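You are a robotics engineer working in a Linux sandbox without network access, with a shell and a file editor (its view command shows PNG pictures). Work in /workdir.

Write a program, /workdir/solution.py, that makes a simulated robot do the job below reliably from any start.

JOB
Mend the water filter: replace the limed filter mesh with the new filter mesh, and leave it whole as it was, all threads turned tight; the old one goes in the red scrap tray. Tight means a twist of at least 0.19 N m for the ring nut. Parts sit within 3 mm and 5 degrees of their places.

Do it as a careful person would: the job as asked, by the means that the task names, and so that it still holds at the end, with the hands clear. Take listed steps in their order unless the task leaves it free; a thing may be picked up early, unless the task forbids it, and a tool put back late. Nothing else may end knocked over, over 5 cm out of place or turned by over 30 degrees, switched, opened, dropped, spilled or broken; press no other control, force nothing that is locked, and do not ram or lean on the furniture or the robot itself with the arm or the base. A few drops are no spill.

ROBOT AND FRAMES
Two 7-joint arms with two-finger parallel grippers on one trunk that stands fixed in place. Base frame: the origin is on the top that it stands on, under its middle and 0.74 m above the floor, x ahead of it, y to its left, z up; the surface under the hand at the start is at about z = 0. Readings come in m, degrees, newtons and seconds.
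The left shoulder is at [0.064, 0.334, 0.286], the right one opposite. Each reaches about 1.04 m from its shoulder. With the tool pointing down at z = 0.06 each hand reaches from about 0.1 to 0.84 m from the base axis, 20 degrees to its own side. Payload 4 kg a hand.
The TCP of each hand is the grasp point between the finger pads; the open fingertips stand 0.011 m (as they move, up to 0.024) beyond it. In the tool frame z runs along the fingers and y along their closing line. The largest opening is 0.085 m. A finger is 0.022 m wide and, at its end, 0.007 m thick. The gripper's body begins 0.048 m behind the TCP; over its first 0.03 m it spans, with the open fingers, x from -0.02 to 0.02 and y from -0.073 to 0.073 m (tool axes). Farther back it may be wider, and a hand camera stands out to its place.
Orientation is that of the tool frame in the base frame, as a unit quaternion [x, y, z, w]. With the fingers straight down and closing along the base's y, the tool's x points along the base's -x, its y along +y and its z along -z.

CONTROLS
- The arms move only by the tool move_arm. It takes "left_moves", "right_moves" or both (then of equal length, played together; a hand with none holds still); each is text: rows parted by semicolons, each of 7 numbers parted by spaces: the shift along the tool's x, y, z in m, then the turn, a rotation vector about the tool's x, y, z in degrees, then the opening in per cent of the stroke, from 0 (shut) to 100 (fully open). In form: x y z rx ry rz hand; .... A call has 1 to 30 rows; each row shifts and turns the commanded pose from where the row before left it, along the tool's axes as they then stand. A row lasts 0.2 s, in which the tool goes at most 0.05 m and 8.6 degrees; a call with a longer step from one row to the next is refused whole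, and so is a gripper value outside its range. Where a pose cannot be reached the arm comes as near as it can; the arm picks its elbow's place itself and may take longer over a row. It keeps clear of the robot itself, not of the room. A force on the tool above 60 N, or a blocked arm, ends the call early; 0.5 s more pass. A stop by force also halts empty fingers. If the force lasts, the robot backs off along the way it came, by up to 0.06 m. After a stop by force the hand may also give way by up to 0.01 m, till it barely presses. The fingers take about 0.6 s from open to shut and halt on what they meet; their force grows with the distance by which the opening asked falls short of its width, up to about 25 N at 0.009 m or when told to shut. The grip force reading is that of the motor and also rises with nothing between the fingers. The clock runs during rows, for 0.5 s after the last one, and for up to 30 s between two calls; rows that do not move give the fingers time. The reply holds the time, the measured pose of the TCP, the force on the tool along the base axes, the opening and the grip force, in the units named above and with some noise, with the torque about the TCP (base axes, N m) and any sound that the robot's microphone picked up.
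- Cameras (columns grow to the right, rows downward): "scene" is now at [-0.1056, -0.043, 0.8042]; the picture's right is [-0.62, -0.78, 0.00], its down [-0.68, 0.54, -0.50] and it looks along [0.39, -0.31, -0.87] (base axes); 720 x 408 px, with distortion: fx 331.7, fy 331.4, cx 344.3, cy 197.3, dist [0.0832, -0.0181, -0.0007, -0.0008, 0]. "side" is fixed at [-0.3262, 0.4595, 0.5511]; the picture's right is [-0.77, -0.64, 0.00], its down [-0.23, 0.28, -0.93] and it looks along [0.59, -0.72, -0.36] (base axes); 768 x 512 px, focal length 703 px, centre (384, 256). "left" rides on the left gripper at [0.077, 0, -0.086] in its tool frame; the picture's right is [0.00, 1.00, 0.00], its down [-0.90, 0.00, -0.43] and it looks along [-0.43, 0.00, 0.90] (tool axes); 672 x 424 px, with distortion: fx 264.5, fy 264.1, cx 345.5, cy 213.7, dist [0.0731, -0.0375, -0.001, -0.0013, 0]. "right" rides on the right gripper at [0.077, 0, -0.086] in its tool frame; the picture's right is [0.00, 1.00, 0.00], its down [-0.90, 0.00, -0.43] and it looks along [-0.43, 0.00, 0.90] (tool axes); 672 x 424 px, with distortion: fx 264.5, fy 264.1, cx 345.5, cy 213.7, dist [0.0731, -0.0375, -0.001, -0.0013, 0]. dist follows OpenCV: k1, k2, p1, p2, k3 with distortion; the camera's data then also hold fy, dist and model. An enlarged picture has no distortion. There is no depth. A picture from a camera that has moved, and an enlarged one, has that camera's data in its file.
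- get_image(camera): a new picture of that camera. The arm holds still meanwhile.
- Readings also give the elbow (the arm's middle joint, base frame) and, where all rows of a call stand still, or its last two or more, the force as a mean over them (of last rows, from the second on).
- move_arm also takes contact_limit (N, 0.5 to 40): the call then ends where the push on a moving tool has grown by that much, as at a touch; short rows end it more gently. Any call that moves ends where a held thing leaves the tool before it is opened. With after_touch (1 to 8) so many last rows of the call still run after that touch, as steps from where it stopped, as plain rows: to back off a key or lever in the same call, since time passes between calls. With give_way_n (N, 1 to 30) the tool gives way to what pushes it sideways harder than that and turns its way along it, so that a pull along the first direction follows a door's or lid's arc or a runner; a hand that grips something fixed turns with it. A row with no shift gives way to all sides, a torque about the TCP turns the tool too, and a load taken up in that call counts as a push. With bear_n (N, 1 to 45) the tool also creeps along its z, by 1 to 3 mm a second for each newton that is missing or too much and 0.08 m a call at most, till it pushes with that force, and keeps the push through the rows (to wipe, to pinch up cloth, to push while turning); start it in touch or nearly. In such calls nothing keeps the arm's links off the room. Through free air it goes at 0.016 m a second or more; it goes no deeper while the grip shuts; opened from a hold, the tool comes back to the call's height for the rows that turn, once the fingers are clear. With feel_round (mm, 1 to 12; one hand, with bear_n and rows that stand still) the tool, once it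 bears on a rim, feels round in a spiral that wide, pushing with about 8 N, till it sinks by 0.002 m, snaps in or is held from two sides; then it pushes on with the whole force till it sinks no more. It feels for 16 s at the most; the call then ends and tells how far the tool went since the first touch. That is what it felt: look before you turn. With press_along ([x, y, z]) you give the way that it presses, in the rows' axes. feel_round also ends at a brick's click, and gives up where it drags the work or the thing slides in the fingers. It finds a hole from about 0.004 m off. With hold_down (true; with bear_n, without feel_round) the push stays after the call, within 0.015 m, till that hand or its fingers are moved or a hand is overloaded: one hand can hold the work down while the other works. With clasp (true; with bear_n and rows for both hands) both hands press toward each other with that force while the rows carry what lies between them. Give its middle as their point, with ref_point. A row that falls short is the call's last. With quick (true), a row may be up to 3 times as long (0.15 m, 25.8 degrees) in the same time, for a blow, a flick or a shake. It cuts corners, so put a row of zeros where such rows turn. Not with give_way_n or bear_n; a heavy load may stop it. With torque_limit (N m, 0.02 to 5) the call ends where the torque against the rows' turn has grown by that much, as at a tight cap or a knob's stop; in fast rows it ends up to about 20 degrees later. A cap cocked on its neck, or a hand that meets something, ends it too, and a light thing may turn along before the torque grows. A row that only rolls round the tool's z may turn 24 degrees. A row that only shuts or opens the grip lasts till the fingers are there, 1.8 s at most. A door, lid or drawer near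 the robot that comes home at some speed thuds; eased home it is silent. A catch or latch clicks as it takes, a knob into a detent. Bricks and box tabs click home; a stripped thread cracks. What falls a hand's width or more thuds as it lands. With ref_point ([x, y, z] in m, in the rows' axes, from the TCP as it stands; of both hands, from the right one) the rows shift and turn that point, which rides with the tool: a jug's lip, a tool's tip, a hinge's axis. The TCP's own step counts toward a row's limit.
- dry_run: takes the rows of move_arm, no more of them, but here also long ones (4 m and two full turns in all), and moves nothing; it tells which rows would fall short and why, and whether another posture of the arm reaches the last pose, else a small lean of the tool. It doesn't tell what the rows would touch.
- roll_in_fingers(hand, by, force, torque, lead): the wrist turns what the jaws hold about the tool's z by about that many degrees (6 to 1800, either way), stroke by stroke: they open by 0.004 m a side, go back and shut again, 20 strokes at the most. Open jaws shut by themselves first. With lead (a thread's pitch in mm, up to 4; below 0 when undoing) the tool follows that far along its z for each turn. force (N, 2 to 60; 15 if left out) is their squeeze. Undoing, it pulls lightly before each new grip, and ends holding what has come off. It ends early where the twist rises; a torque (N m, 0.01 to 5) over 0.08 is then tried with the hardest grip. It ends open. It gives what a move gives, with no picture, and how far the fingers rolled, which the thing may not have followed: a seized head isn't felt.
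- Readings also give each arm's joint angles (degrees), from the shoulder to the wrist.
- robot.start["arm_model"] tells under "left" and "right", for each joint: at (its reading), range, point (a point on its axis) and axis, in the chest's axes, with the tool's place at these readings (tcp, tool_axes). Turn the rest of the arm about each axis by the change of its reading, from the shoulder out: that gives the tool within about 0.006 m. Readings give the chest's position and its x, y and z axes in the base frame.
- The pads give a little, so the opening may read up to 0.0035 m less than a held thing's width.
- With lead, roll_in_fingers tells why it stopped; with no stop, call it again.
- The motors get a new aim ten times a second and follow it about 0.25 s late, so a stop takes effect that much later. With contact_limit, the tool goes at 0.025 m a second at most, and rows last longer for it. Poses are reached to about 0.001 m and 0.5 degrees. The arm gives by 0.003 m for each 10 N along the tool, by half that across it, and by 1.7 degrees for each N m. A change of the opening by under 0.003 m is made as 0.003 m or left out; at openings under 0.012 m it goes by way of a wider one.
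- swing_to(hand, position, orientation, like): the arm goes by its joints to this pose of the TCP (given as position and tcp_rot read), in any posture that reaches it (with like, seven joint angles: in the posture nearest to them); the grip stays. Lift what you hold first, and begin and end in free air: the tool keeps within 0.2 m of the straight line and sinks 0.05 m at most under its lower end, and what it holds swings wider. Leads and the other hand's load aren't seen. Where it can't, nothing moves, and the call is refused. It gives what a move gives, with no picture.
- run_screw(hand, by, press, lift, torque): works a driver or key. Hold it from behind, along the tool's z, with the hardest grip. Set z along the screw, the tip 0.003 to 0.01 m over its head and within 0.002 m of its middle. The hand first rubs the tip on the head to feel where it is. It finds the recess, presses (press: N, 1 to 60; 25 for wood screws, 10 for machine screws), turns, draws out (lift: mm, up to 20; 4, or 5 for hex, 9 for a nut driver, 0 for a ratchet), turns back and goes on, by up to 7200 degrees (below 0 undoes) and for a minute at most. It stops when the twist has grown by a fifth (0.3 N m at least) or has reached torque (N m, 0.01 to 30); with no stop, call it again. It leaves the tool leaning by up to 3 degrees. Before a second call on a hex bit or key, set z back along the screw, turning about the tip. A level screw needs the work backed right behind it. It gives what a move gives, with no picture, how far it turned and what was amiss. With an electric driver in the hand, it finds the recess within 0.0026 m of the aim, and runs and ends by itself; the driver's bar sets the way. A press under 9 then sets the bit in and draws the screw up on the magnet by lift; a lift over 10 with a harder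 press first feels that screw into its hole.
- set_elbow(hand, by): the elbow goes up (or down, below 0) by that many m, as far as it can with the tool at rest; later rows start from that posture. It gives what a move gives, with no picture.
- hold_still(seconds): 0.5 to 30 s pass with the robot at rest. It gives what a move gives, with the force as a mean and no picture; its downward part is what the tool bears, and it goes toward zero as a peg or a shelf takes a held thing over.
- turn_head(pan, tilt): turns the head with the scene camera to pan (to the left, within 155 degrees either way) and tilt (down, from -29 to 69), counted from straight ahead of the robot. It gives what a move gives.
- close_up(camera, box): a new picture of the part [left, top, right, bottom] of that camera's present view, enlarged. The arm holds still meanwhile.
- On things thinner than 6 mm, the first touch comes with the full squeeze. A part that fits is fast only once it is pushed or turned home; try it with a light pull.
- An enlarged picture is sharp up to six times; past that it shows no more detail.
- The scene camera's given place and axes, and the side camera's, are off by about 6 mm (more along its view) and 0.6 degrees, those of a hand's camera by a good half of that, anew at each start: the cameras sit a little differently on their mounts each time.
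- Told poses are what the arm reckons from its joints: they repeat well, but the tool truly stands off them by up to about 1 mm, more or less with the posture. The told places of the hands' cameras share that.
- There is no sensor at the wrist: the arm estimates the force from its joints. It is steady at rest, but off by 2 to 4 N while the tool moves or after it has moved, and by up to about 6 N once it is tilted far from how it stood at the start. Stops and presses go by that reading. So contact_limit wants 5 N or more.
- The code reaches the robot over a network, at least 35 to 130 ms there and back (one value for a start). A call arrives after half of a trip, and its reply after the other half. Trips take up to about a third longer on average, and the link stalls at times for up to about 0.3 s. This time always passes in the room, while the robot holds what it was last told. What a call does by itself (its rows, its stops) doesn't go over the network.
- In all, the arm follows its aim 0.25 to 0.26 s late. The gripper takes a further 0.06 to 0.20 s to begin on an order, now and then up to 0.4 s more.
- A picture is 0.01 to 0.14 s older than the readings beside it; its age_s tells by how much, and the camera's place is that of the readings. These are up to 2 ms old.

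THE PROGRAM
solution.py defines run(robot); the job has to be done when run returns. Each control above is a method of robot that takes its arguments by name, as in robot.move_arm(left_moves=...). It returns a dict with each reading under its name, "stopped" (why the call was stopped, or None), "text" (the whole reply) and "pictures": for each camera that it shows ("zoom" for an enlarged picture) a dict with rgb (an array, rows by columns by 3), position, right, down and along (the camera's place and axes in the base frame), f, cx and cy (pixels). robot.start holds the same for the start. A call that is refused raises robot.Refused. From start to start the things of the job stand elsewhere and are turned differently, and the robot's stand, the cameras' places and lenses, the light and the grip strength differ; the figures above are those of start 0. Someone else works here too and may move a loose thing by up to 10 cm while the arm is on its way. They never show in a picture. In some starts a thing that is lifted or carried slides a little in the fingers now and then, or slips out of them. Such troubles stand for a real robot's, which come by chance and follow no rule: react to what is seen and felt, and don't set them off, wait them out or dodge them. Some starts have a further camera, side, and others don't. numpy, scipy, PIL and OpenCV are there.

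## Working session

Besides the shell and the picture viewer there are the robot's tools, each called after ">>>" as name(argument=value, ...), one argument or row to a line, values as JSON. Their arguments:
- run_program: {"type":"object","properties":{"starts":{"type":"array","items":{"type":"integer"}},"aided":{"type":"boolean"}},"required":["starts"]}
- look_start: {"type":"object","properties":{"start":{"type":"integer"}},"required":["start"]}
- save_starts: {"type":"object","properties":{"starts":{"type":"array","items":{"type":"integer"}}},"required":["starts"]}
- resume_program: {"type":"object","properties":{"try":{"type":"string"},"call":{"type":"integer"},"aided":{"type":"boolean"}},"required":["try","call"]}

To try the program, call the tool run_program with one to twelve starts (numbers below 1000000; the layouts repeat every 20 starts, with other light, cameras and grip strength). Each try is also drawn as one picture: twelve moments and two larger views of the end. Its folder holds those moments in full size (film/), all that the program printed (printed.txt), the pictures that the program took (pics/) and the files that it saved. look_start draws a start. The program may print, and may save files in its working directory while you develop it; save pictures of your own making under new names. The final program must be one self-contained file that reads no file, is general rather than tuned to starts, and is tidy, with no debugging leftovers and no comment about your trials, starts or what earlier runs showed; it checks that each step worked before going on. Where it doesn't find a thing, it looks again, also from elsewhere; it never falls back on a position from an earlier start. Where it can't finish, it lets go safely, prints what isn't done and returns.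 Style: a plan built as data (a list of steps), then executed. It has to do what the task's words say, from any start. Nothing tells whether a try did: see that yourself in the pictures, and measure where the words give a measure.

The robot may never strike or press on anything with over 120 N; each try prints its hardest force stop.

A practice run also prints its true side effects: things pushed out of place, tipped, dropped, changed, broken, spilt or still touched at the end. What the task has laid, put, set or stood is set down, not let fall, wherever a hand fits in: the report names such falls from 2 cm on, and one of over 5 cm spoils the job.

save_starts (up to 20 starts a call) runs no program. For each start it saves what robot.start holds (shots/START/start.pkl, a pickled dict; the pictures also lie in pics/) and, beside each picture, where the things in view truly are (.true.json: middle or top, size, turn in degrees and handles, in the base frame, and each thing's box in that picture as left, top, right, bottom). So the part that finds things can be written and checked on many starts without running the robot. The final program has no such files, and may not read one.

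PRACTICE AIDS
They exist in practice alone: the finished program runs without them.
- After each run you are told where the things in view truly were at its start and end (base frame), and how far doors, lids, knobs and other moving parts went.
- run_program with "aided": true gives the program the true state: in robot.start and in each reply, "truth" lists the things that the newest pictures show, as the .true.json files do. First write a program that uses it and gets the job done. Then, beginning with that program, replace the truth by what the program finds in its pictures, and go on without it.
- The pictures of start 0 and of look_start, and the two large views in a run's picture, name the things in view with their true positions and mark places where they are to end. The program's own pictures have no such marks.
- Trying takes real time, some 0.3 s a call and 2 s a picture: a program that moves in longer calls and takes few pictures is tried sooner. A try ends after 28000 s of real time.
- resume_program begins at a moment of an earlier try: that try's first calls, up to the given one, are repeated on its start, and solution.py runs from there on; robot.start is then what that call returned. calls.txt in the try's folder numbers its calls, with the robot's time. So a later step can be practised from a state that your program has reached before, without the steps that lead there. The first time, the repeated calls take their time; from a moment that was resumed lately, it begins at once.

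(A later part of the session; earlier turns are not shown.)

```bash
            self.set_down((point + np.append(bench.tray, TRAY_FLOOR)) / 2, heading, 0.0, TRAY_RIM + 0.015)
            bench.see_tray(eye.wide())
        if not bench.in_tray(part.middle(bench.places[part])):
            raise Setback(f"the {part.name} is not in the tray")

    def fit(self, part):
        """Put a part on the filter head, and see that it sits there."""
        if self.bench.seated(part):
            self.go_to_filter(self.filter_pose(part.seat + part.grip + STAND_OFF))
        else:
            self.put_on(part)
        self.look_at(self.worker, part)
        if not self.bench.seated(part):
            raise Setback(f"the {part.name} does not sit right")

    def tighten(self):
        """Screw the ring nut home."""
        arm, places = self.worker, self.bench.places
        if self.hold or not self.bench.on_filter(places[NUT]):
            self.fit(NUT)
        if not self.approach(arm, NUT, [self.filter_pose(places[NUT].foot[2] + NUT.grip)]):
            raise Trouble("the hand finds no way to the filter")
        start = arm.position[2]
        for _ in range(3):
            reply = arm.work("roll_in_fingers", hand=arm.side, by=600, force=25, lead=NUT_PITCH_MM, torque=NUT_TORQUE)
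            if reply["stopped"]:
                break
        places[NUT].foot[2] = max(places[NUT].foot[2] + arm.position[2] - start, NUT_TIGHT_Z)
        self.let_go(arm, NUT)
        arm.unwind()
        home = self.look_at(arm, NUT).foot[2] < NUT_TIGHT_Z + 0.0025
        tight = "torque asked for" in reply["text"]
        if tight and not home:
            self.pick_up(NUT)
            raise Setback("the ring nut jammed on its thread")
        if not tight:
            raise Setback("the ring nut is not tight yet")

    def withdraw(self, but=None):
        """Bring the arms to their resting places."""
        for arm in self.arms:
            if arm is not but and arm not in self.parked:
                if not self.go(arm, arm.unpolar(PARK)):
                    raise Trouble(f"the {arm.side} arm finds no way back")
                self.parked.add(arm)

    def give_up(self):
        """Set down what is held, on a free spot or else where it is, and draw the hands clear."""
        with suppress(Setback, Trouble, self.link.robot.Refused):
            if self.hold:
                self.set_aside()
        with suppress(Setback, Trouble, self.link.robot.Refused):
            if self.hold:
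                self.hold.arm.feel(shifted(self.hold.arm.pose, -(self.hold.lowest[2] + 0.005) * UP))
                self.let_go(self.hold.arm, self.hold.part)
            if self.room:
                self.withdraw()


PLAN = [
    ("move the hands out of the view", Job.park),
    ("look over the bench", Job.survey),
    ("measure the filter", Job.measure_filter),
    ("unscrew the ring nut and put it aside", Job.put_aside, NUT),
    ("lift off the bowl and put it aside", Job.put_aside, BOWL),
    ("put the limed mesh in the scrap tray", Job.scrap, OLD_MESH),
    ("fit the new mesh", Job.fit, NEW_MESH),
    ("fit the bowl", Job.fit, BOWL),
    ("put the ring nut on", Job.fit, NUT),
    ("tighten the ring nut", Job.tighten),
    ("draw the hands clear", Job.withdraw),
]
ATTEMPTS = 15


def carry_out(job, text, step, *parts):
    for _ in range(ATTEMPTS):
        try:
            return step(job, *parts)
        except Setback as setback:
            print(f"To {text}: {setback}; going on from there.")
    raise Trouble("it went wrong too often")


def run(robot):
    job = Job(robot)
    for number, entry in enumerate(PLAN):
        try:
            carry_out(job, *entry)
        except (Trouble, robot.Refused) as trouble:
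            job.give_up()
            print(f"Stopped: {trouble}. Not done: {'; '.join(rest[0] for rest in PLAN[number:])}.")
            return
    print("The filter is mended.")
EOF
python3 - <<'EOF'
exec(open('dev/ed.py').read())
sub('src/40_room.py','''    def gap_to_things(self''','''    def give_up_spot(self, point):
        """No longer count the bench round a point as free."""
        self.spots = self.spots[np.linalg.norm(self.spots[:, :2] - point[:2], axis=-1) > 0.07]

    def is_open(self, point):
        """Whether a point lies outside the things that are in the way."""
        return self.gap_to_things(np.array([[*point, 0.0]]), []) > 0.0

    def gap_to_things(self''')
EOF
cat > dev/log.py <<'EOF'


# ---- dev: logging against the truth (the truth is not used for control)
import pickle as _pk, time as _time
np.set_printoptions(precision=1,suppress=True,linewidth=200)
_LOG=[];_T={};_N=[1];_J=[None];_TAG=[''];_OUT=[];_M=[0]
def _say(*a): _OUT.append('%4d %5.0f '%(_N[0],_J[0].link.readings['t'])+' '.join(str(x) for x in a))
_print=print
def print(*a): _say('##',*a);_print(*a) if not _QUIET or not a[0].startswith('To ') else 0
_QUIET=True
_call=Link.call
def _c(self,control,**a):
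    r=_call(self,control,**a)
    for t in r.get('truth') or []:
        o=_T.get(t['name']);h=_J[0].hold
        if o and 'centre' in t and t['name'] in('scrap tray','leaflet','filter head') and np.linalg.norm(np.subtract(o['centre'],t['centre']))>.0025: _say('MOVED',t['name'],o['centre'],t['centre'])
        _T[t['name']]=t
    if r.get('stopped') and 'changed by as much' not in r['stopped']: _say('stop',control,r['stopped'][:170])
    elif r.get('stopped'): _say('touch z',r[[k for k in a if k.endswith('_moves')][0][:-5]+'position'][2])
    if control=='dry_run' and 'fall short' in r['text']: _say('dry',r['text'][:200].replace('\n',' '))
    ex=[l for l in r['text'].split('\n') if l.startswith(('fingers rolled','the left tool','the right tool','sound','heard')) or 'microphone' in l]
    if ex: _say(ex,[round(x.twist()) for x in _J[0].arms] if control.startswith('roll') else '')
    if control in('get_image','close_up'):
        j=_J[0];pic=dict(list(r['pictures'].values())[0])
        for x,e in j.eyes.items():
            if x.side==a['camera']: pic['position']=x.position+x.axes@e.offset
        _LOG.append(dict(n=_N[0],pic=pic,tool={x.side:(x.position,x.axes,x.width) for x in j.arms},hold=j.hold and (j.hold.part.name,j.hold.inside.foot,j.hold.inside.axis,j.hold.bias),truth=r.get('truth'),tag=_TAG[0],cam=a['camera'],mount={x.side:e.mount.copy() for x,e in j.eyes.items()},
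                         bench=j.bench and (j.bench.filter.copy(),j.bench.tray_outline,{p.name:(q.foot.copy(),q.axis) for p,q in j.bench.places.items()})))
    _N[0]+=1
    return r
Link.call=_c
_init=Job.__init__
def _i(self,robot): _J[0]=self;_init(self,robot)
Job.__init__=_i
def _err(part,place):
    t=_T.get(part.name)
    return 'tilt %.0f'%np.degrees(np.arccos(min(1,place.axis[2]))) if not t else 'err %s tilt %.0f/%s'%((place.at(part.height/2)-t['centre'])*1e3,np.degrees(np.arccos(np.clip(place.axis[2],-1,1))),t['tilt'])
_fit=Sight.fit;_best=Sight.best
def _f(self,*a,**k):
    r=_fit(self,*a,**k);_M.append(round(float(r.match),2));return r
def _b(self,*a,**k):
    n=len(_M);r=_best(self,*a,**k);_M[n:]=[round(float(r.match),2)];return r
Sight.fit=_f;Sight.best=_b
def _wrap(name,after):
    f=getattr(Job,name)
    def g(self,*a,**k):
        _TAG[0]=name+' '+' '.join(x.name for x in a if isinstance(x,Part))+(self.hold.part.name if self.hold and name.endswith('_in_hand') else '');del _M[:]
        pre=(self.hold and self.hold.inside, self.bench and {p:q.foot.copy() for p,q in self.bench.places.items()}, self.bench and self.bench.filter.copy(),_time.process_time())
        try: r=f(self,*a,**k)
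        except (Setback,Trouble): _say('FAILED',name,_M[:],[(t['centre'],t['tilt']) for x in a if isinstance(x,Part) for t in [_T.get(x.name)] if t]);raise
        after(self,r,pre,*a);_TAG[0]='-';return r
    setattr(Job,name,g)
_wrap('look_at',lambda s,r,pre,arm,p:_say('look',arm.side[0],p.name,(r.foot*1e3).round(),'shift',(r.foot-pre[1][p])*1e3,_err(p,r),_M[:],'cpu %.0f'%(_time.process_time()-pre[3])))
_wrap('search',lambda s,r,pre,arm,p:_say('SEARCH',p.name,(p.middle(s.bench.places[p])*1e3).round(),_err(p,s.bench.places[p]),_M[:],'cpu %.0f'%(_time.process_time()-pre[3])))
_wrap('look_in_hand',lambda s,r,pre:_say('hand',s.hold.part.name,s.hold.inside.foot*1e3,'slid',(s.hold.inside.foot-pre[0].foot)*1e3,'lean %.1f'%s.hold.lean,_err(s.hold.part,s.hold.place),_M[:]))
_see=Job.see_in_hand
def _sh(self):
    first=not _TAG[0].startswith('look_in_hand')
    if first: _TAG[0]='see_in_hand '+self.hold.part.name;del _M[:]
    r=_see(self);h=self.hold
    if first: _say('ref ',h.part.name,r[1] and (r[1].at(h.part.grip)-h.place.at(h.part.grip))@h.arm.axes*1e3,h.arm.side[0],'tilt %.0f lean %.0f w %.1f'%(h.arm.pose[4],h.lean,h.arm.width*1e3),_err(h.part,h.place),_M[:])
    _TAG[0]='-'
    return r
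Job.see_in_hand=_sh
_tray=Bench.see_tray
def _t(self,p):
    r=_tray(self,p);_say('tray',r,self.tray*1e3,np.array(cv2.minAreaRect(self.tray_outline)[1])*1e3,_T.get('scrap tray',{}).get('centre'));return r
Bench.see_tray=_t
_seal=Bench.see_seal
def _s(self,p):
    o=self.filter.copy();_seal(self,p);_say('  seal',(self.filter-o)*1e3,_M[-1:]);del _M[-1:]
Bench.see_seal=_s
_cal=Eye.calibrate
def _k(self,sg,h):
    r=_cal(self,sg,h);_say('calib',self.arm.side,len(sg),self.mount[:3]*1e3,np.degrees(self.mount[3:]),r[0]*1e3,'misfit %.2f'%r[1],_M[:],_T.get('ring nut',{}).get('centre'));return r
Eye.calibrate=_k
_co=carry_out
_STEP=['']
def carry_out(job,text,*a): _say('==',text);del _M[:];_STEP[0]=text;return _co(job,text,*a)
_run=run
def run(robot):
    try: _run(robot)
    finally:
        _say('cpu',_time.process_time());open('log.txt','w').write('\n'.join(_OUT)+'\n');_pk.dump(_LOG,open('log.pkl','wb'))
EOF
cat > dev/drop.py <<'EOF'

# ---- dev: drop the carried part on purpose, once in chosen steps, to practise the recovery
_follow=Arm.follow;_DONE=set();_RNG=[None];_LEFT={}
DROP_STEPS=('unscrew','lift off','put the limed','fit the new','fit the bowl','put the ring')
def _fo(self,poses,**k):
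    j=_J[0];h=j.hold
    if _RNG[0] is None: _RNG[0]=np.random.default_rng(int(abs(np.asarray(j.link.robot.start['pictures']['left']['rgb'])[::7,::7].astype(int).sum())))
    step=_STEP[0]
    if step not in _LEFT: _LEFT[step]=_RNG[0].integers(2,26) if step.startswith(DROP_STEPS) and _RNG[0].random()<DROP_P else 10**6
    if not h or h.arm is not self or k or step in _DONE: return _follow(self,poses,**k)
    if _LEFT[step]>=len(poses): _LEFT[step]-=len(poses);return _follow(self,poses)
    n=max(int(_LEFT[step]),1);_DONE.add(step)
    rows=self.rows(poses[:n+2])[:30];o=min(100,100*(h.part.width+.02)/STROKE)
    text='; '.join(' '.join('%.6f'%v for v in [*r,o if i>=n-1 else 0]) for i,r in enumerate(rows))
    j.link.call('move_arm',**{self.side+'_moves':text});self.take_bearings();_say('DROP',h.part.name,(h.lowest*1e3).round())
    j.link.call('move_arm',**self.moves([[0,0,-.02,0,0,0]]));self.take_bearings()
    self.fingers(0.0);return False
Arm.follow=_fo
DROP_P=0.6
EOF
sed -i "s/k in('##','MOVED','SEARCH','dry','cpu')/k in('##','MOVED','SEARCH','dry','DROP','FAILED')/" dev/sum.py
cat src/*.py dev/log.py dev/drop.py > solution.py && python3 -c "import solution" && cat > dev/t10.py <<'EOF'
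# confusion table: every model on every look_at picture
exec(open('dev/lib.py').read())
np.set_printoptions(precision=1)
PARTS={p.name:p for p in(NUT,BOWL,OLD_MESH,NEW_MESH)}
for run in sys.argv[1:]:
  L=pickle.load(open(run+'/log.pkl','rb'))
  for e in L:
    if not e['tag'].startswith(('look_at ','search')) or e['cam']=='scene' or not e['truth']: continue
    T={t['name']:t for t in e['truth']};p=PARTS[[p for p in PARTS if p in e['tag']][0]] if 'tray' not in e['tag'] and e['tag'][8:].strip() else None
    if p is None or p.name not in T: continue
    P=Picture(e['pic'],e['mount'][e['cam']]);c=np.array(T[p.name]['centre'])
    if c[2]>.045:
        B=Bench(c[:2].copy(),np.array([[9,9,0],[9,9.1,0],[9.1,9,0]]),np.array([5,5]))
        print(run[-2:],e['n'],'filter',p.name[:9],*['%s %.2f'%(q.name[:5],B.see_on_filter(Sight(P,q.shape),q,q.seat).match) for q in PARTS.values()])
    else:
        S=Sight(P,p.shape);t0=time.time()
        fs=[S.on_level(p,c*(1,1,0),.035,a) for a in p.rests]
        print(run[-2:],e['n'],'bench',p.name[:9],T[p.name]['tilt'],*['%.2f/%.2f dz %.0f'%(f.match,f.weight,1e3*p.lowest(f.place)[2]) if f.place else '-' for f in fs],'%.1fs'%(time.time()-t0))
EOF
(python3 dev/t10.py runs/017_start22 > /tmp/a.txt &  python3 dev/t10.py runs/017_start36 runs/016_start32 > /tmp/b.txt; wait); cat /tmp/a.txt /tmp/b.txt
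```

```text
22 27 filter ring nut ring  0.48 filte 0.46 limed 0.43 new f 0.12
22 50 bench ring nut 0 0.74/0.28 dz -3 0.33/0.11 dz -9 0.25/0.07 dz -21 4.3s
22 54 filter filter bo ring  0.00 filte 0.54 limed 0.48 new f 0.00
22 66 bench filter bo 0 0.62/0.47 dz -2 0.44/0.29 dz -3 0.24/0.09 dz -2 2.1s
22 70 filter limed fil ring  0.00 filte 0.00 limed 0.73 new f 0.00
22 88 bench limed fil 0 0.79/0.38 dz 1 0.42/0.17 dz -49 2.9s
22 93 bench new filte 0 0.82/0.42 dz -3 0.35/0.13 dz -14 2.7s
22 108 filter new filte ring  0.00 filte 0.00 limed 0.09 new f 0.79
22 112 bench filter bo 0 0.62/0.47 dz -2 0.45/0.30 dz -3 0.24/0.09 dz 3 2.1s
22 129 filter filter bo ring  0.00 filte 0.54 limed 0.00 new f 0.43
22 133 bench ring nut 0 0.72/0.28 dz -4 0.36/0.13 dz -14 0.25/0.05 dz 5 3.9s
22 147 bench ring nut 180 0.69/0.26 dz -3 0.82/0.43 dz -2 0.28/0.08 dz 3 3.8s
22 151 bench ring nut 180 0.34/0.09 dz -1 0.68/0.33 dz -1 0.37/0.11 dz -27 4.1s
22 154 bench ring nut 180 0.72/0.27 dz -3 0.86/0.43 dz -2 0.49/0.17 dz -193 4.0s
22 159 bench ring nut 180 0.78/0.30 dz -13 0.80/0.40 dz 0 0.30/0.09 dz -125 4.2s
36 27 filter ring nut ring  0.45 filte 0.45 limed 0.41 new f 0.00
36 51 bench ring nut 0 0.75/0.29 dz -1 0.38/0.14 dz -13 0.30/0.07 dz -17 4.2s
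36 55 filter filter bo ring  0.00 filte 0.54 limed 0.49 new f 0.05
36 72 bench filter bo 0 0.64/0.49 dz -1 0.42/0.27 dz -1 0.21/0.06 dz -3 2.2s
36 76 filter limed fil ring  0.00 filte 0.00 limed 0.76 new f 0.00
36 94 bench limed fil 0 0.76/0.38 dz 5 0.40/0.16 dz -5 2.9s
36 99 bench new filte 0 0.80/0.40 dz -1 0.30/0.10 dz -6 2.7s
36 114 filter new filte ring  0.00 filte 0.00 limed 0.00 new f 0.81
36 118 bench filter bo 0 0.63/0.48 dz -0 0.42/0.27 dz -2 0.22/0.07 dz -9 2.2s
36 133 filter filter bo ring  0.00 filte 0.54 limed 0.00 new f 0.41
36 137 bench ring nut 0 0.75/0.29 dz -1 0.36/0.13 dz -13 0.31/0.08 dz -18 3.9s
36 152 filter ring nut ring  0.50 filte 0.40 limed 0.00 new f 0.33
36 156 filter ring nut ring  0.49 filte 0.40 limed 0.00 new f 0.33
36 166 filter ring nut ring  0.52 filte 0.44 limed 0.00 new f 0.31
32 26 filter ring nut ring  0.46 filte 0.35 limed 0.29 new f 0.09
32 50 bench ring nut 0 0.71/0.27 dz -2 0.31/0.10 dz -16 0.20/0.03 dz -2 3.9s
32 54 filter filter bo ring  0.00 filte 0.49 limed 0.39 new f 0.16
32 71 bench filter bo 0 0.51/0.36 dz -0 0.32/0.17 dz 6 0.16/0.01 dz 3 2.3s
32 76 filter limed fil ring  0.00 filte 0.55 limed 0.72 new f 0.00
32 97 bench limed fil 0 0.71/0.34 dz 3 0.42/0.17 dz -49 2.9s
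32 104 bench new filte 0 0.76/0.38 dz -2 0.30/0.09 dz -13 2.3s
32 120 filter new filte ring  0.00 filte 0.00 limed 0.00 new f 0.72
32 124 bench filter bo 0 0.52/0.37 dz -0 0.34/0.19 dz 6 0.19/0.04 dz -3 2.0s
32 140 filter filter bo ring  0.00 filte 0.50 limed 0.00 new f 0.26
32 144 bench ring nut 0 0.68/0.26 dz -1 0.31/0.10 dz -16 0.21/0.03 dz -2 3.8s
32 159 filter ring nut ring  0.50 filte 0.32 limed 0.00 new f 0.25
32 163 filter ring nut ring  0.50 filte 0.33 limed 0.00 new f 0.25
32 173 filter ring nut ring  0.47 filte 0.36 limed 0.03 new f 0.23
```

```bash
cd /workdir && wc -l src/*.py dev/log.py dev/drop.py && cat src/10_head.py src/20_picture.py src/25_outline.py
```

```text
  182 src/10_head.py
  124 src/20_picture.py
  146 src/25_outline.py
  248 src/30_arm.py
  117 src/40_room.py
   42 src/50_eye.py
  175 src/55_things.py
  523 src/60_job.py
   84 dev/log.py
   19 dev/drop.py
 1660 total
"""Mend the water filter: ring nut, bowl and limed mesh come off; the new mesh, bowl and nut go on.

Lengths are in metres and angles in degrees, in the base frame. A hand's pose is
[x, y, z, heading, tilt]: the heading is the compass direction of the camera side of the hand,
and the tilt leans the fingers toward it, about their closing line.
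"""
from contextlib import suppress
from dataclasses import dataclass
from itertools import islice

import cv2
import numpy as np
from scipy import ndimage, optimize
from scipy.spatial.transform import Rotation

UP = np.array([0.0, 0.0, 1.0])
HEADINGS = np.arange(0.0, 360.0, 15.0)
STROKE = 0.085


class Trouble(Exception):
    """A step cannot be finished."""


class Setback(Exception):
    """Something did not go as meant: the step begins anew from how things now stand."""


# ---------------------------------------------------------------------------- the parts

@dataclass(frozen=True)
class Shape:
    """What a camera sees of a round thing.

    A ring is (radius, height, end, outer): it shows whole from beyond its end (1 the top, -1 the
    foot), and an outer one also shows on the side toward the camera. A wall is (radius, from, to).
    """
    colour: str
    rings: tuple
    walls: tuple = ()
    paint: tuple = ()   # rings that lie on faces of its colour

    @property
    def middle(self):
        return max(ring[1] for ring in self.rings) / 2


def mesh_shape(colour):
    return Shape(colour,
                 rings=((0.0125, 0.0534, 1, 1), (0.0077, 0.054, 1, 0), (0.0125, 0.046, 0, 1),
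                        (0.0125, 0.0006, -1, 1), (0.0077, 0.0, -1, 0), (0.0125, 0.008, 0, 1)),
                 walls=((0.0125, 0.0, 0.008), (0.0116, 0.008, 0.046), (0.0125, 0.046, 0.054)),
                 paint=((0.01, 0.054, 1, 0), (0.0125, 0.05, 0, 1), (0.01, 0.0, -1, 0), (0.0125, 0.004, 0, 1)))


NUT_SHAPE = Shape("blue",
                  rings=((0.0282, 0.017, 1, 1), (0.0195, 0.017, 1, 0), (0.0185, 0.016, 1, 0), (0.0282, 0.0, -1, 1),
                         (0.0245, 0.0, -1, 0), (0.0236, 0.001, -1, 0), (0.0184, 0.013, -1, 0)),
                  paint=((0.0235, 0.017, 1, 0), (0.028, 0.008, 0, 1), (0.026, 0.0, -1, 0)))
BOWL_SHAPE = Shape("clear",
                   rings=((0.015, 0.066, 1, 1), (0.018, 0.063, 1, 1), (0.0225, 0.009, 0, 1), (0.018, 0.009, 0, 1)),
                   walls=((0.018, 0.009, 0.063),))
SEAL_SHAPE = Shape("red", rings=((0.0185, 0.0, 1, 0), (0.0215, 0.0, 1, 0)), paint=((0.02, 0.0, 1, 0),))
RING_POINTS = 36


@dataclass(frozen=True)
class Part:
    name: str
    shape: Shape
    height: float
    radius: float       # at its widest
    width: float        # where the fingers take it
    grip: float         # height of the grasp point above its foot
    seat: float         # height of its foot when it is put on the filter head
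    over: float         # height of what it must be lifted over there
    reversible: bool = False

    @property
    def opening(self):
        return min(self.width + 0.035, STROKE)

    @property
    def droop(self):
        """The slope of its axis when it lies on its side."""
        return (self.radius - self.width / 2) / self.height

    @property
    def rests(self):
        """The ways its axis can point when it is at rest: standing, on its top, on its side."""
        lying = unit(level(HEADINGS) - self.droop * UP)
        return [UP[None], lying[HEADINGS < 180.0]] if self.reversible else [UP[None], -UP[None], lying]

    def depth(self, axis):
        """How far it reaches below its middle when its axis points this way."""
        aside, rise = np.linalg.norm(axis[..., :2], axis=-1), axis[..., 2] * self.height / 2
        return np.maximum(self.radius * aside + rise, self.width / 2 * aside - rise)

    def middle(self, place):
        return place.at(self.height / 2)

    def lowest(self, place):
        """Its lowest level, as a point under its middle."""
        return self.middle(place) - self.depth(place.axis) * UP

    def lean(self, axis):
        """The hand's tilt at which it is upright, given its axis in the tool frame."""
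        lean = np.degrees(np.arctan2(axis[..., 0], -axis[..., 2]))
        return wrap(2 * lean) / 2 if self.reversible else lean


NUT = Part("ring nut", NUT_SHAPE, 0.017, 0.029, 0.058, 0.0235, 0.0495, 0.112)
BOWL = Part("filter bowl", BOWL_SHAPE, 0.066, 0.0225, 0.036, 0.046, 0.046, 0.097)
OLD_MESH = Part("limed filter mesh", mesh_shape("beige"), 0.054, 0.0125, 0.025, 0.045, 0.043, 0.055, reversible=True)
NEW_MESH = Part("new filter mesh", mesh_shape("green"), 0.054, 0.0125, 0.025, 0.045, 0.043, 0.055, reversible=True)

NUT_TIGHT_Z = 0.043     # foot of the ring nut when it is screwed home
NUT_PITCH_MM = 3.0
NUT_TORQUE = 0.4        # N m, well above the 0.19 asked for
HEAD_RADIUS, HEAD_HEIGHT, SPIGOT_TOP, SEAL_Z = 0.08, 0.04, 0.055, 0.052
TRAY_RADIUS, TRAY_RIM, TRAY_FLOOR = 0.095, 0.035, 0.004


@dataclass
class Place:
    """Where a part is: the middle of its foot, and the direction from there to its top."""
    foot: np.ndarray
    axis: np.ndarray

    def at(self, height):
        return self.foot + height * self.axis

    @property
    def upright(self):
        return self.axis[2] > 0.98


def standing(xy, z=0.0):
    return Place(np.array([xy[0], xy[1], z], float), UP)


# ---------------------------------------------------------------------------- geometry

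def unit(v):
    return v / np.linalg.norm(v, axis=-1, keepdims=True)


def wrap(angle):
    return (angle + 180.0) % 360.0 - 180.0


def level(heading):
    """The level unit vector of a compass direction."""
    a = np.radians(heading)
    return np.stack([np.cos(a), np.sin(a), np.zeros_like(a)], -1)


def bearing(v):
    return np.degrees(np.arctan2(v[..., 1], v[..., 0]))


def axes_of(pose):
    """The tool's x, y and z, as the columns of a matrix, for one pose or many."""
    ahead, tilt = level(pose[..., 3]), np.radians(pose[..., 4:5])
    x = np.cos(tilt) * ahead + np.sin(tilt) * UP
    z = np.sin(tilt) * ahead - np.cos(tilt) * UP
    return np.stack([x, np.cross(z, x), z], -1)


def shifted(pose, by):
    return pose + np.concatenate([by, np.zeros(np.shape(by)[:-1] + (2,))], -1)


def drawn_back(pose, by):
    """The pose moved back along the fingers."""
    return shifted(pose, -by * axes_of(pose)[..., 2])


def string_of_balls(start, end, count):
    steps = np.linspace(0.0, 1.0, count)[:, None]
    return np.asarray(start)[..., None, :] * (1 - steps) + np.asarray(end)[..., None, :] * steps


# ---------------------------------------------------------------------------- pictures

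class Picture:
    """A picture with its camera; mount is the camera's error: shift and turn, in its own axes."""

    def __init__(self, data, mount=np.zeros(6)):
        self.data = data
        self.rgb = np.asarray(data["rgb"], np.float32)
        self.size = np.array(self.rgb.shape[1::-1])
        self.focal = np.array([data["f"], data.get("fy", data["f"])])
        self.centre = np.array([data["cx"], data["cy"]])
        self.dist = np.array(data.get("dist", np.zeros(5)), float)
        self.remount(mount)

    def remount(self, mount):
        self.mount = mount
        told = np.column_stack([self.data["right"], self.data["down"], self.data["along"]])
        self.origin = self.data["position"] + told @ mount[:3]
        self.axes = told @ Rotation.from_rotvec(mount[3:]).as_matrix()

    def project(self, points):
        local = (points - self.origin) @ self.axes
        flat = local[..., :2] / np.maximum(local[..., 2:], 1e-3)
        x, y = flat[..., 0], flat[..., 1]
        k1, k2, p1, p2, _ = self.dist
        r2 = np.minimum(x * x + y * y, 2.5)
        gain = 1 + r2 * (k1 + k2 * r2)
        bent = np.stack([x * gain + 2 * p1 * x * y + p2 * (r2 + 2 * x * x),
                         y * gain + 2 * p2 * x * y + p1 * (r2 + 2 * y * y)], -1)
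        return self.centre - 0.5 + self.focal * bent

    def on_level(self, pixels, z):
        """The points at height z that these pixels show."""
        flat = (np.reshape(pixels, (-1, 1, 2)) + 0.5 - self.centre) / self.focal
        flat = cv2.undistortPoints(flat.astype(np.float64), np.eye(3), self.dist)[:, 0]
        rays = np.column_stack([flat, np.ones(len(flat))]) @ self.axes.T
        points = self.origin + rays * ((z - self.origin[2]) / np.minimum(rays[:, 2:], -1e-3))
        return points.reshape(np.shape(pixels)[:-1] + (3,))

    def pixel_size(self, point):
        """How many metres a pixel spans at this point."""
        return float((point - self.origin) @ self.axes[:, 2] / self.focal[0])

    def shows(self, pixels):
        return np.all((pixels >= 1) & (pixels <= self.size - 2), axis=-1)

    def cover(self, balls, margin=0.0):
        """A mask of the pixels that these balls hide."""
        mask = np.zeros(self.rgb.shape[:2], np.uint8)
        shell = unit(np.array([(x, y, z) for x in (-1, 0, 1) for y in (-1, 0, 1) for z in (-1, 0, 1) if x or y or z], float))
        for ball in balls:
            if (ball[:3] - self.origin) @ self.axes[:, 2] > ball[3] + margin + 0.01:
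                pixels = self.project(ball[:3] + (1.05 * ball[3] + margin) * shell)
                cv2.fillConvexPoly(mask, cv2.convexHull(np.clip(pixels, -5000, 5000).round().astype(np.int32)), 1)
        return mask > 0

    def logs(self, blur):
        """The logarithms of red, green and blue: in them, light and colour cast are plain offsets."""
        return np.log(cv2.GaussianBlur(self.rgb, (0, 0), blur) + 10.0)


def sample(image, pixels):
    """The values of an image, of one channel or several, at pixels between its own."""
    flat = np.clip(pixels.reshape(-1, 2), -10, 10000).astype(np.float32)
    rows = np.vstack([flat, np.zeros((-len(flat) % 1024, 2), np.float32)]).reshape(-1, 1024, 2)
    values = cv2.remap(image.astype(np.float32, copy=False), rows, None, cv2.INTER_LINEAR, borderMode=cv2.BORDER_REPLICATE)
    return values.reshape((-1,) + image.shape[2:])[:len(flat)].reshape(pixels.shape[:-1] + image.shape[2:])


def hue(logs, colour):
    """How strongly each pixel has the colour; the bench is near 0 and the colour itself near 1."""
    red, green, blue = np.moveaxis(logs, -1, 0)
    return {"blue": lambda: (blue - 0.5 * (red + green) - 0.25) / 0.6,
            "green": lambda: (green - np.maximum(red, blue) + 0.12) / 0.65,
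            "red": lambda: (red - np.maximum(green, blue) + 0.2) / 0.9,
            "beige": lambda: (np.minimum(red, green + 0.2) - blue + 0.3) / 0.75}[colour]()


def disc(radius):
    return cv2.getStructuringElement(cv2.MORPH_ELLIPSE, (2 * int(radius) + 1,) * 2)


class BenchView:
    """A picture of the whole bench, sorted into bare bench, the robot, and things."""

    def __init__(self, picture, robot_balls):
        self.picture = picture
        self.robot = picture.cover(robot_balls, 0.012)
        logs = picture.logs(1.0)
        probes = picture.project(np.array([(x, y, 0.0) for x in np.linspace(0.0, 0.45, 19) for y in np.linspace(-0.3, 0.3, 25)]))
        probes = probes[picture.shows(probes)]
        bench = np.median(sample(logs, probes), axis=0)
        self.logs = picture.logs(0.7) - bench + np.log([125.0, 155.0, 175.0])
        shade = (logs - bench).mean(axis=-1)
        tint = np.linalg.norm(logs - bench - shade[..., None], axis=-1)
        self.plain = (tint < 0.085) & (shade > -0.55) & (shade < 0.35)
        # Painted lines and small parts do not break the bench up.
        cell = picture.pixel_size(np.array([0.2, 0.0, 0.0]))
        solid = cv2.morphologyEx(self.plain.astype(np.uint8), cv2.MORPH_OPEN, disc(0.008 / cell))
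        labels, _ = ndimage.label(cv2.morphologyEx(solid, cv2.MORPH_CLOSE, disc(0.018 / cell)))
        hits = np.bincount(labels[probes[:, 1].astype(int), probes[:, 0].astype(int)])
        hits[0] = 0
        self.bare = np.isin(labels, np.flatnonzero(hits > 0.05 * len(probes)))
        self.plain &= self.bare

    def patches(self, colour, z, areas, reach):
        """The points at height z of patches of a colour that have bench round them, the likeliest first."""
        labels, count = ndimage.label(cv2.morphologyEx((hue(self.logs, colour) > 0.5).astype(np.uint8), cv2.MORPH_CLOSE, disc(2)))
        found = []
        for label in range(1, count + 1):
            pixels = np.argwhere(labels == label)[:, ::-1].astype(float)
            points = self.picture.on_level(pixels, z)
            middle = np.median(points, axis=0)
            area = len(pixels) * self.picture.pixel_size(middle) ** 2
            if not areas[0] < area < areas[1] or np.linalg.norm(middle[:2]) > 1.3:
                continue
            ring = self.picture.project(middle + reach * level(np.arange(0.0, 360.0, 10.0)))
            open_view = self.picture.shows(ring) & (sample(self.robot, ring) < 0.5)
            share = sample(self.bare, ring)[open_view].sum() / max(open_view.sum(), 6)
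            if share > 0.4:
                found.append((share * np.sqrt(area), points))
        return [points for _, points in sorted(found, key=lambda item: -item[0])]



# ---------------------------------------------------------------------------- outlines of round parts

CHANCE = 0.15           # an outline matches this well on anything
SURE = 0.36             # this well, it is the part that was expected there
PLAIN = 0.5             # this well, it is the part wherever it is


@dataclass
class Fit:
    """An outline laid on a picture: how well it matches, and that weighted by how much of it shows."""
    place: Place = None
    match: float = 0.0
    weight: float = -1.0

    def __bool__(self):
        return bool(self.match > SURE)


def strongest(fits):
    return max(fits, key=lambda fit: fit.weight, default=Fit())


class Sight:
    """A picture made ready for laying the outline of a part on it."""

    def __init__(self, picture, shape):
        self.picture, self.shape = picture, shape
        logs = picture.logs(1.0)
        gy, gx = np.gradient(logs, axis=(0, 1))
        # An edge's direction is kept as twice its angle, so that it is the same from either side.
        turn = ((gx + 1j * gy) ** 2).sum(axis=-1)
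        strength = np.sqrt(np.abs(turn)).astype(np.float32)
        across = np.dstack([np.cos(np.angle(turn) / 2), np.sin(np.angle(turn) / 2)])
        grid = np.dstack(np.meshgrid(*map(np.arange, picture.size)))
        crest = (strength >= sample(strength, grid + across)) & (strength >= sample(strength, grid - across))
        turn *= crest / (np.abs(turn) + (3.0 * np.median(strength)) ** 2 + 1e-9)
        self.edges = np.dstack([turn.real, turn.imag]).astype(np.float32)
        self.paint = np.clip(2.0 * hue(logs, shape.colour) - 0.4, 0.0, 1.0) if shape.paint else None
        self.blurred = {}

    def trace(self, feet, axes, rings, walls=()):
        """Pixels along rings and walls of parts at many places, their directions, and which of them show."""
        view = self.picture.origin - feet
        above = np.sum(view * axes, -1, keepdims=True)
        aside = np.linalg.norm(view - above * axes, axis=-1, keepdims=True) + 1e-9
        front = (view - above * axes) / aside
        radius, height, end, outer = np.repeat(np.array(rings, float), RING_POINTS, axis=0).T
        angle = np.tile(np.arange(0.5, RING_POINTS) * 2 * np.pi / RING_POINTS, (len(feet), len(rings)))
        shows = (end * (above - height) > 0) | (outer * (aside * np.cos(angle) - radius) > 0) | (self.shape.colour == "clear")
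        for wall_radius, low, high in walls:
            heights = np.repeat(np.arange(low + 0.0015, high, 0.003), 2)
            graze = np.arccos(np.minimum(wall_radius / aside, 1.0)) * (-1) ** np.arange(len(heights))
            radius, height = np.append(radius, np.full(len(heights), wall_radius)), np.append(height, heights)
            angle, shows = np.hstack([angle, graze]), np.hstack([shows, graze != 0])
        cos, sin = np.cos(angle)[..., None], np.sin(angle)[..., None]
        front, side, axes = front[:, None], np.cross(axes, front)[:, None], axes[:, None]
        points = feet[:, None] + height[:, None] * axes + radius[:, None] * (cos * front + sin * side)
        onward = cos * side - sin * front
        onward[:, len(rings) * RING_POINTS:] = axes
        pixels = self.picture.project(points)
        return pixels, self.picture.project(points + 1e-4 * onward) - pixels, shows

    def match(self, feet, axes, blur):
        """How well edges and colour bear out a part at each of many places, from 0 to 1, and the weights."""
        if blur not in self.blurred:
            self.blurred[blur] = cv2.GaussianBlur(self.edges, (0, 0), blur) * 2.5 * blur
        pixels, onward, shows = self.trace(feet, axes, self.shape.rings, self.shape.walls)
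        normal = -(unit(onward + 1e-12) @ [1.0, 1j]) ** 2
        field = sample(self.blurred[blur], pixels)
        agree = np.tanh(field[..., 0] * normal.real + field[..., 1] * normal.imag) / np.tanh(1.0)
        score = np.sum(agree * shows * self.picture.shows(pixels), -1) / np.maximum(shows.sum(-1), 1)
        share = shows.mean(-1)
        if self.paint is not None:
            pixels, _, shows = self.trace(feet, axes, self.shape.paint)
            painted = np.sum(sample(self.paint, pixels) * shows * self.picture.shows(pixels), -1) / np.maximum(shows.sum(-1), 1)
            score = np.maximum(score, 0.0) * np.minimum(painted + 0.4, 1.0) * np.minimum(4.0 * painted, 1.0)
        return score, (score - CHANCE) * share

    def fit(self, place, reach, shifts=np.eye(3), turns=()):
        """Shift and turn the outline from a place till it fits best."""
        middle = self.shape.middle
        freedom = np.array([(*way, 0, 0, 0) for way in shifts] + [(0, 0, 0, *way / 0.025) for way in turns])

        def places(rows):
            moves = rows @ freedom
            axes = Rotation.from_rotvec(moves[:, 3:]).apply(place.axis)
            return place.at(middle) + moves[:, :3] - middle * axes, axes

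        random = np.random.default_rng(0)
        best, spread = np.zeros(len(freedom)), np.eye(len(freedom)) * reach ** 2
        widest = np.clip(0.4 * reach / self.picture.pixel_size(place.at(middle)), 1.2, 6.0)
        for blur in np.repeat(np.geomspace(widest, 1.2, 3), (6, 5, 9)):
            steps = random.standard_normal((60, len(best))) @ np.linalg.cholesky(spread).T
            steps = np.vstack([steps, -steps])
            good = steps[np.argsort(-self.match(*places(best + steps), blur)[1])[:15]]
            best = best + good.mean(axis=0)
            spread = 0.45 * spread + 0.55 * good.T @ good / len(good)
        feet, axes = places(best[None])
        return Fit(Place(feet[0], axes[0]), *np.ravel(self.match(feet, axes, 1.2)))

    def best(self, middles, axes, step, **freedom):
        """The best fit from the likeliest of many places, which lie a step apart."""
        pixels = self.picture.project(middles)
        worth = self.picture.shows(pixels) & ((middles - self.picture.origin) @ self.picture.axes[:, 2] > 0.04)
        if worth.any():
            cell = np.median([self.picture.pixel_size(middle) for middle in middles[worth][::50]])
            signs = self.paint > 0.5 if self.paint is not None else np.linalg.norm(cv2.GaussianBlur(self.edges, (0, 0), 2), axis=-1) > 0.08
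            worth &= sample(ndimage.distance_transform_edt(~signs), pixels) * cell < 0.025
        if not worth.any():
            return Fit()
        feet, axes = middles[worth] - self.shape.middle * axes[worth], axes[worth]
        blur = float(np.clip(0.4 * step / cell, 1.2, 6.0))
        scores = np.concatenate([self.match(feet[k:k + 2000], axes[k:k + 2000], blur)[1] for k in range(0, len(feet), 2000)])
        fits = []
        for _ in range(4):
            k = scores.argmax()
            fits.append(self.fit(Place(feet[k], axes[k]), 0.6 * step, **freedom))
            scores[np.linalg.norm(feet - feet[k], axis=-1) < 2 * step] = -1.0
        return strongest(fits)

    def raised(self, fit, by):
        """A fit moved along the line of sight till it is so much higher."""
        ray = fit.place.at(self.shape.middle) - self.picture.origin
        return Fit(Place(fit.place.foot + ray * by / ray[2], fit.place.axis), fit.match, fit.weight)

    def on_level(self, part, near, reach, axes=UP[None]):
        """Look for a part that rests on the level of a point, within reach of it, with one of these axes."""
        lying = abs(axes[0, 2]) < 0.9
        step = 0.004 if lying else 0.003
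        points = near + round_patch(reach, step)
        axes, points = np.tile(axes, (len(points), 1)), np.repeat(points, len(axes), axis=0)
        return self.best(points + part.depth(axes)[:, None] * UP, axes, step, turns=(UP,) if lying else ())

    def anyhow(self, part, near, reach, heights):
        """Look for a part that is turned any way, with its middle within reach of a point and at these heights."""
        rises = np.linspace(0.0 if part.reversible else -1.0, 1.0, 32 if part.reversible else 64)
        axes = np.sqrt(1 - rises[:, None] ** 2) * level(137.5 * np.arange(len(rises))) + rises[:, None] * UP
        points = np.vstack([near + z * UP + round_patch(reach, 0.006) for z in heights])
        return self.best(np.repeat(points, len(axes), axis=0), np.tile(axes, (len(points), 1)), 0.006, turns=np.eye(3))


def round_patch(radius, step):
    offsets = np.arange(-radius, radius + step, step)
    return np.array([(x, y, 0.0) for x in offsets for y in offsets if np.hypot(x, y) <= radius])
```

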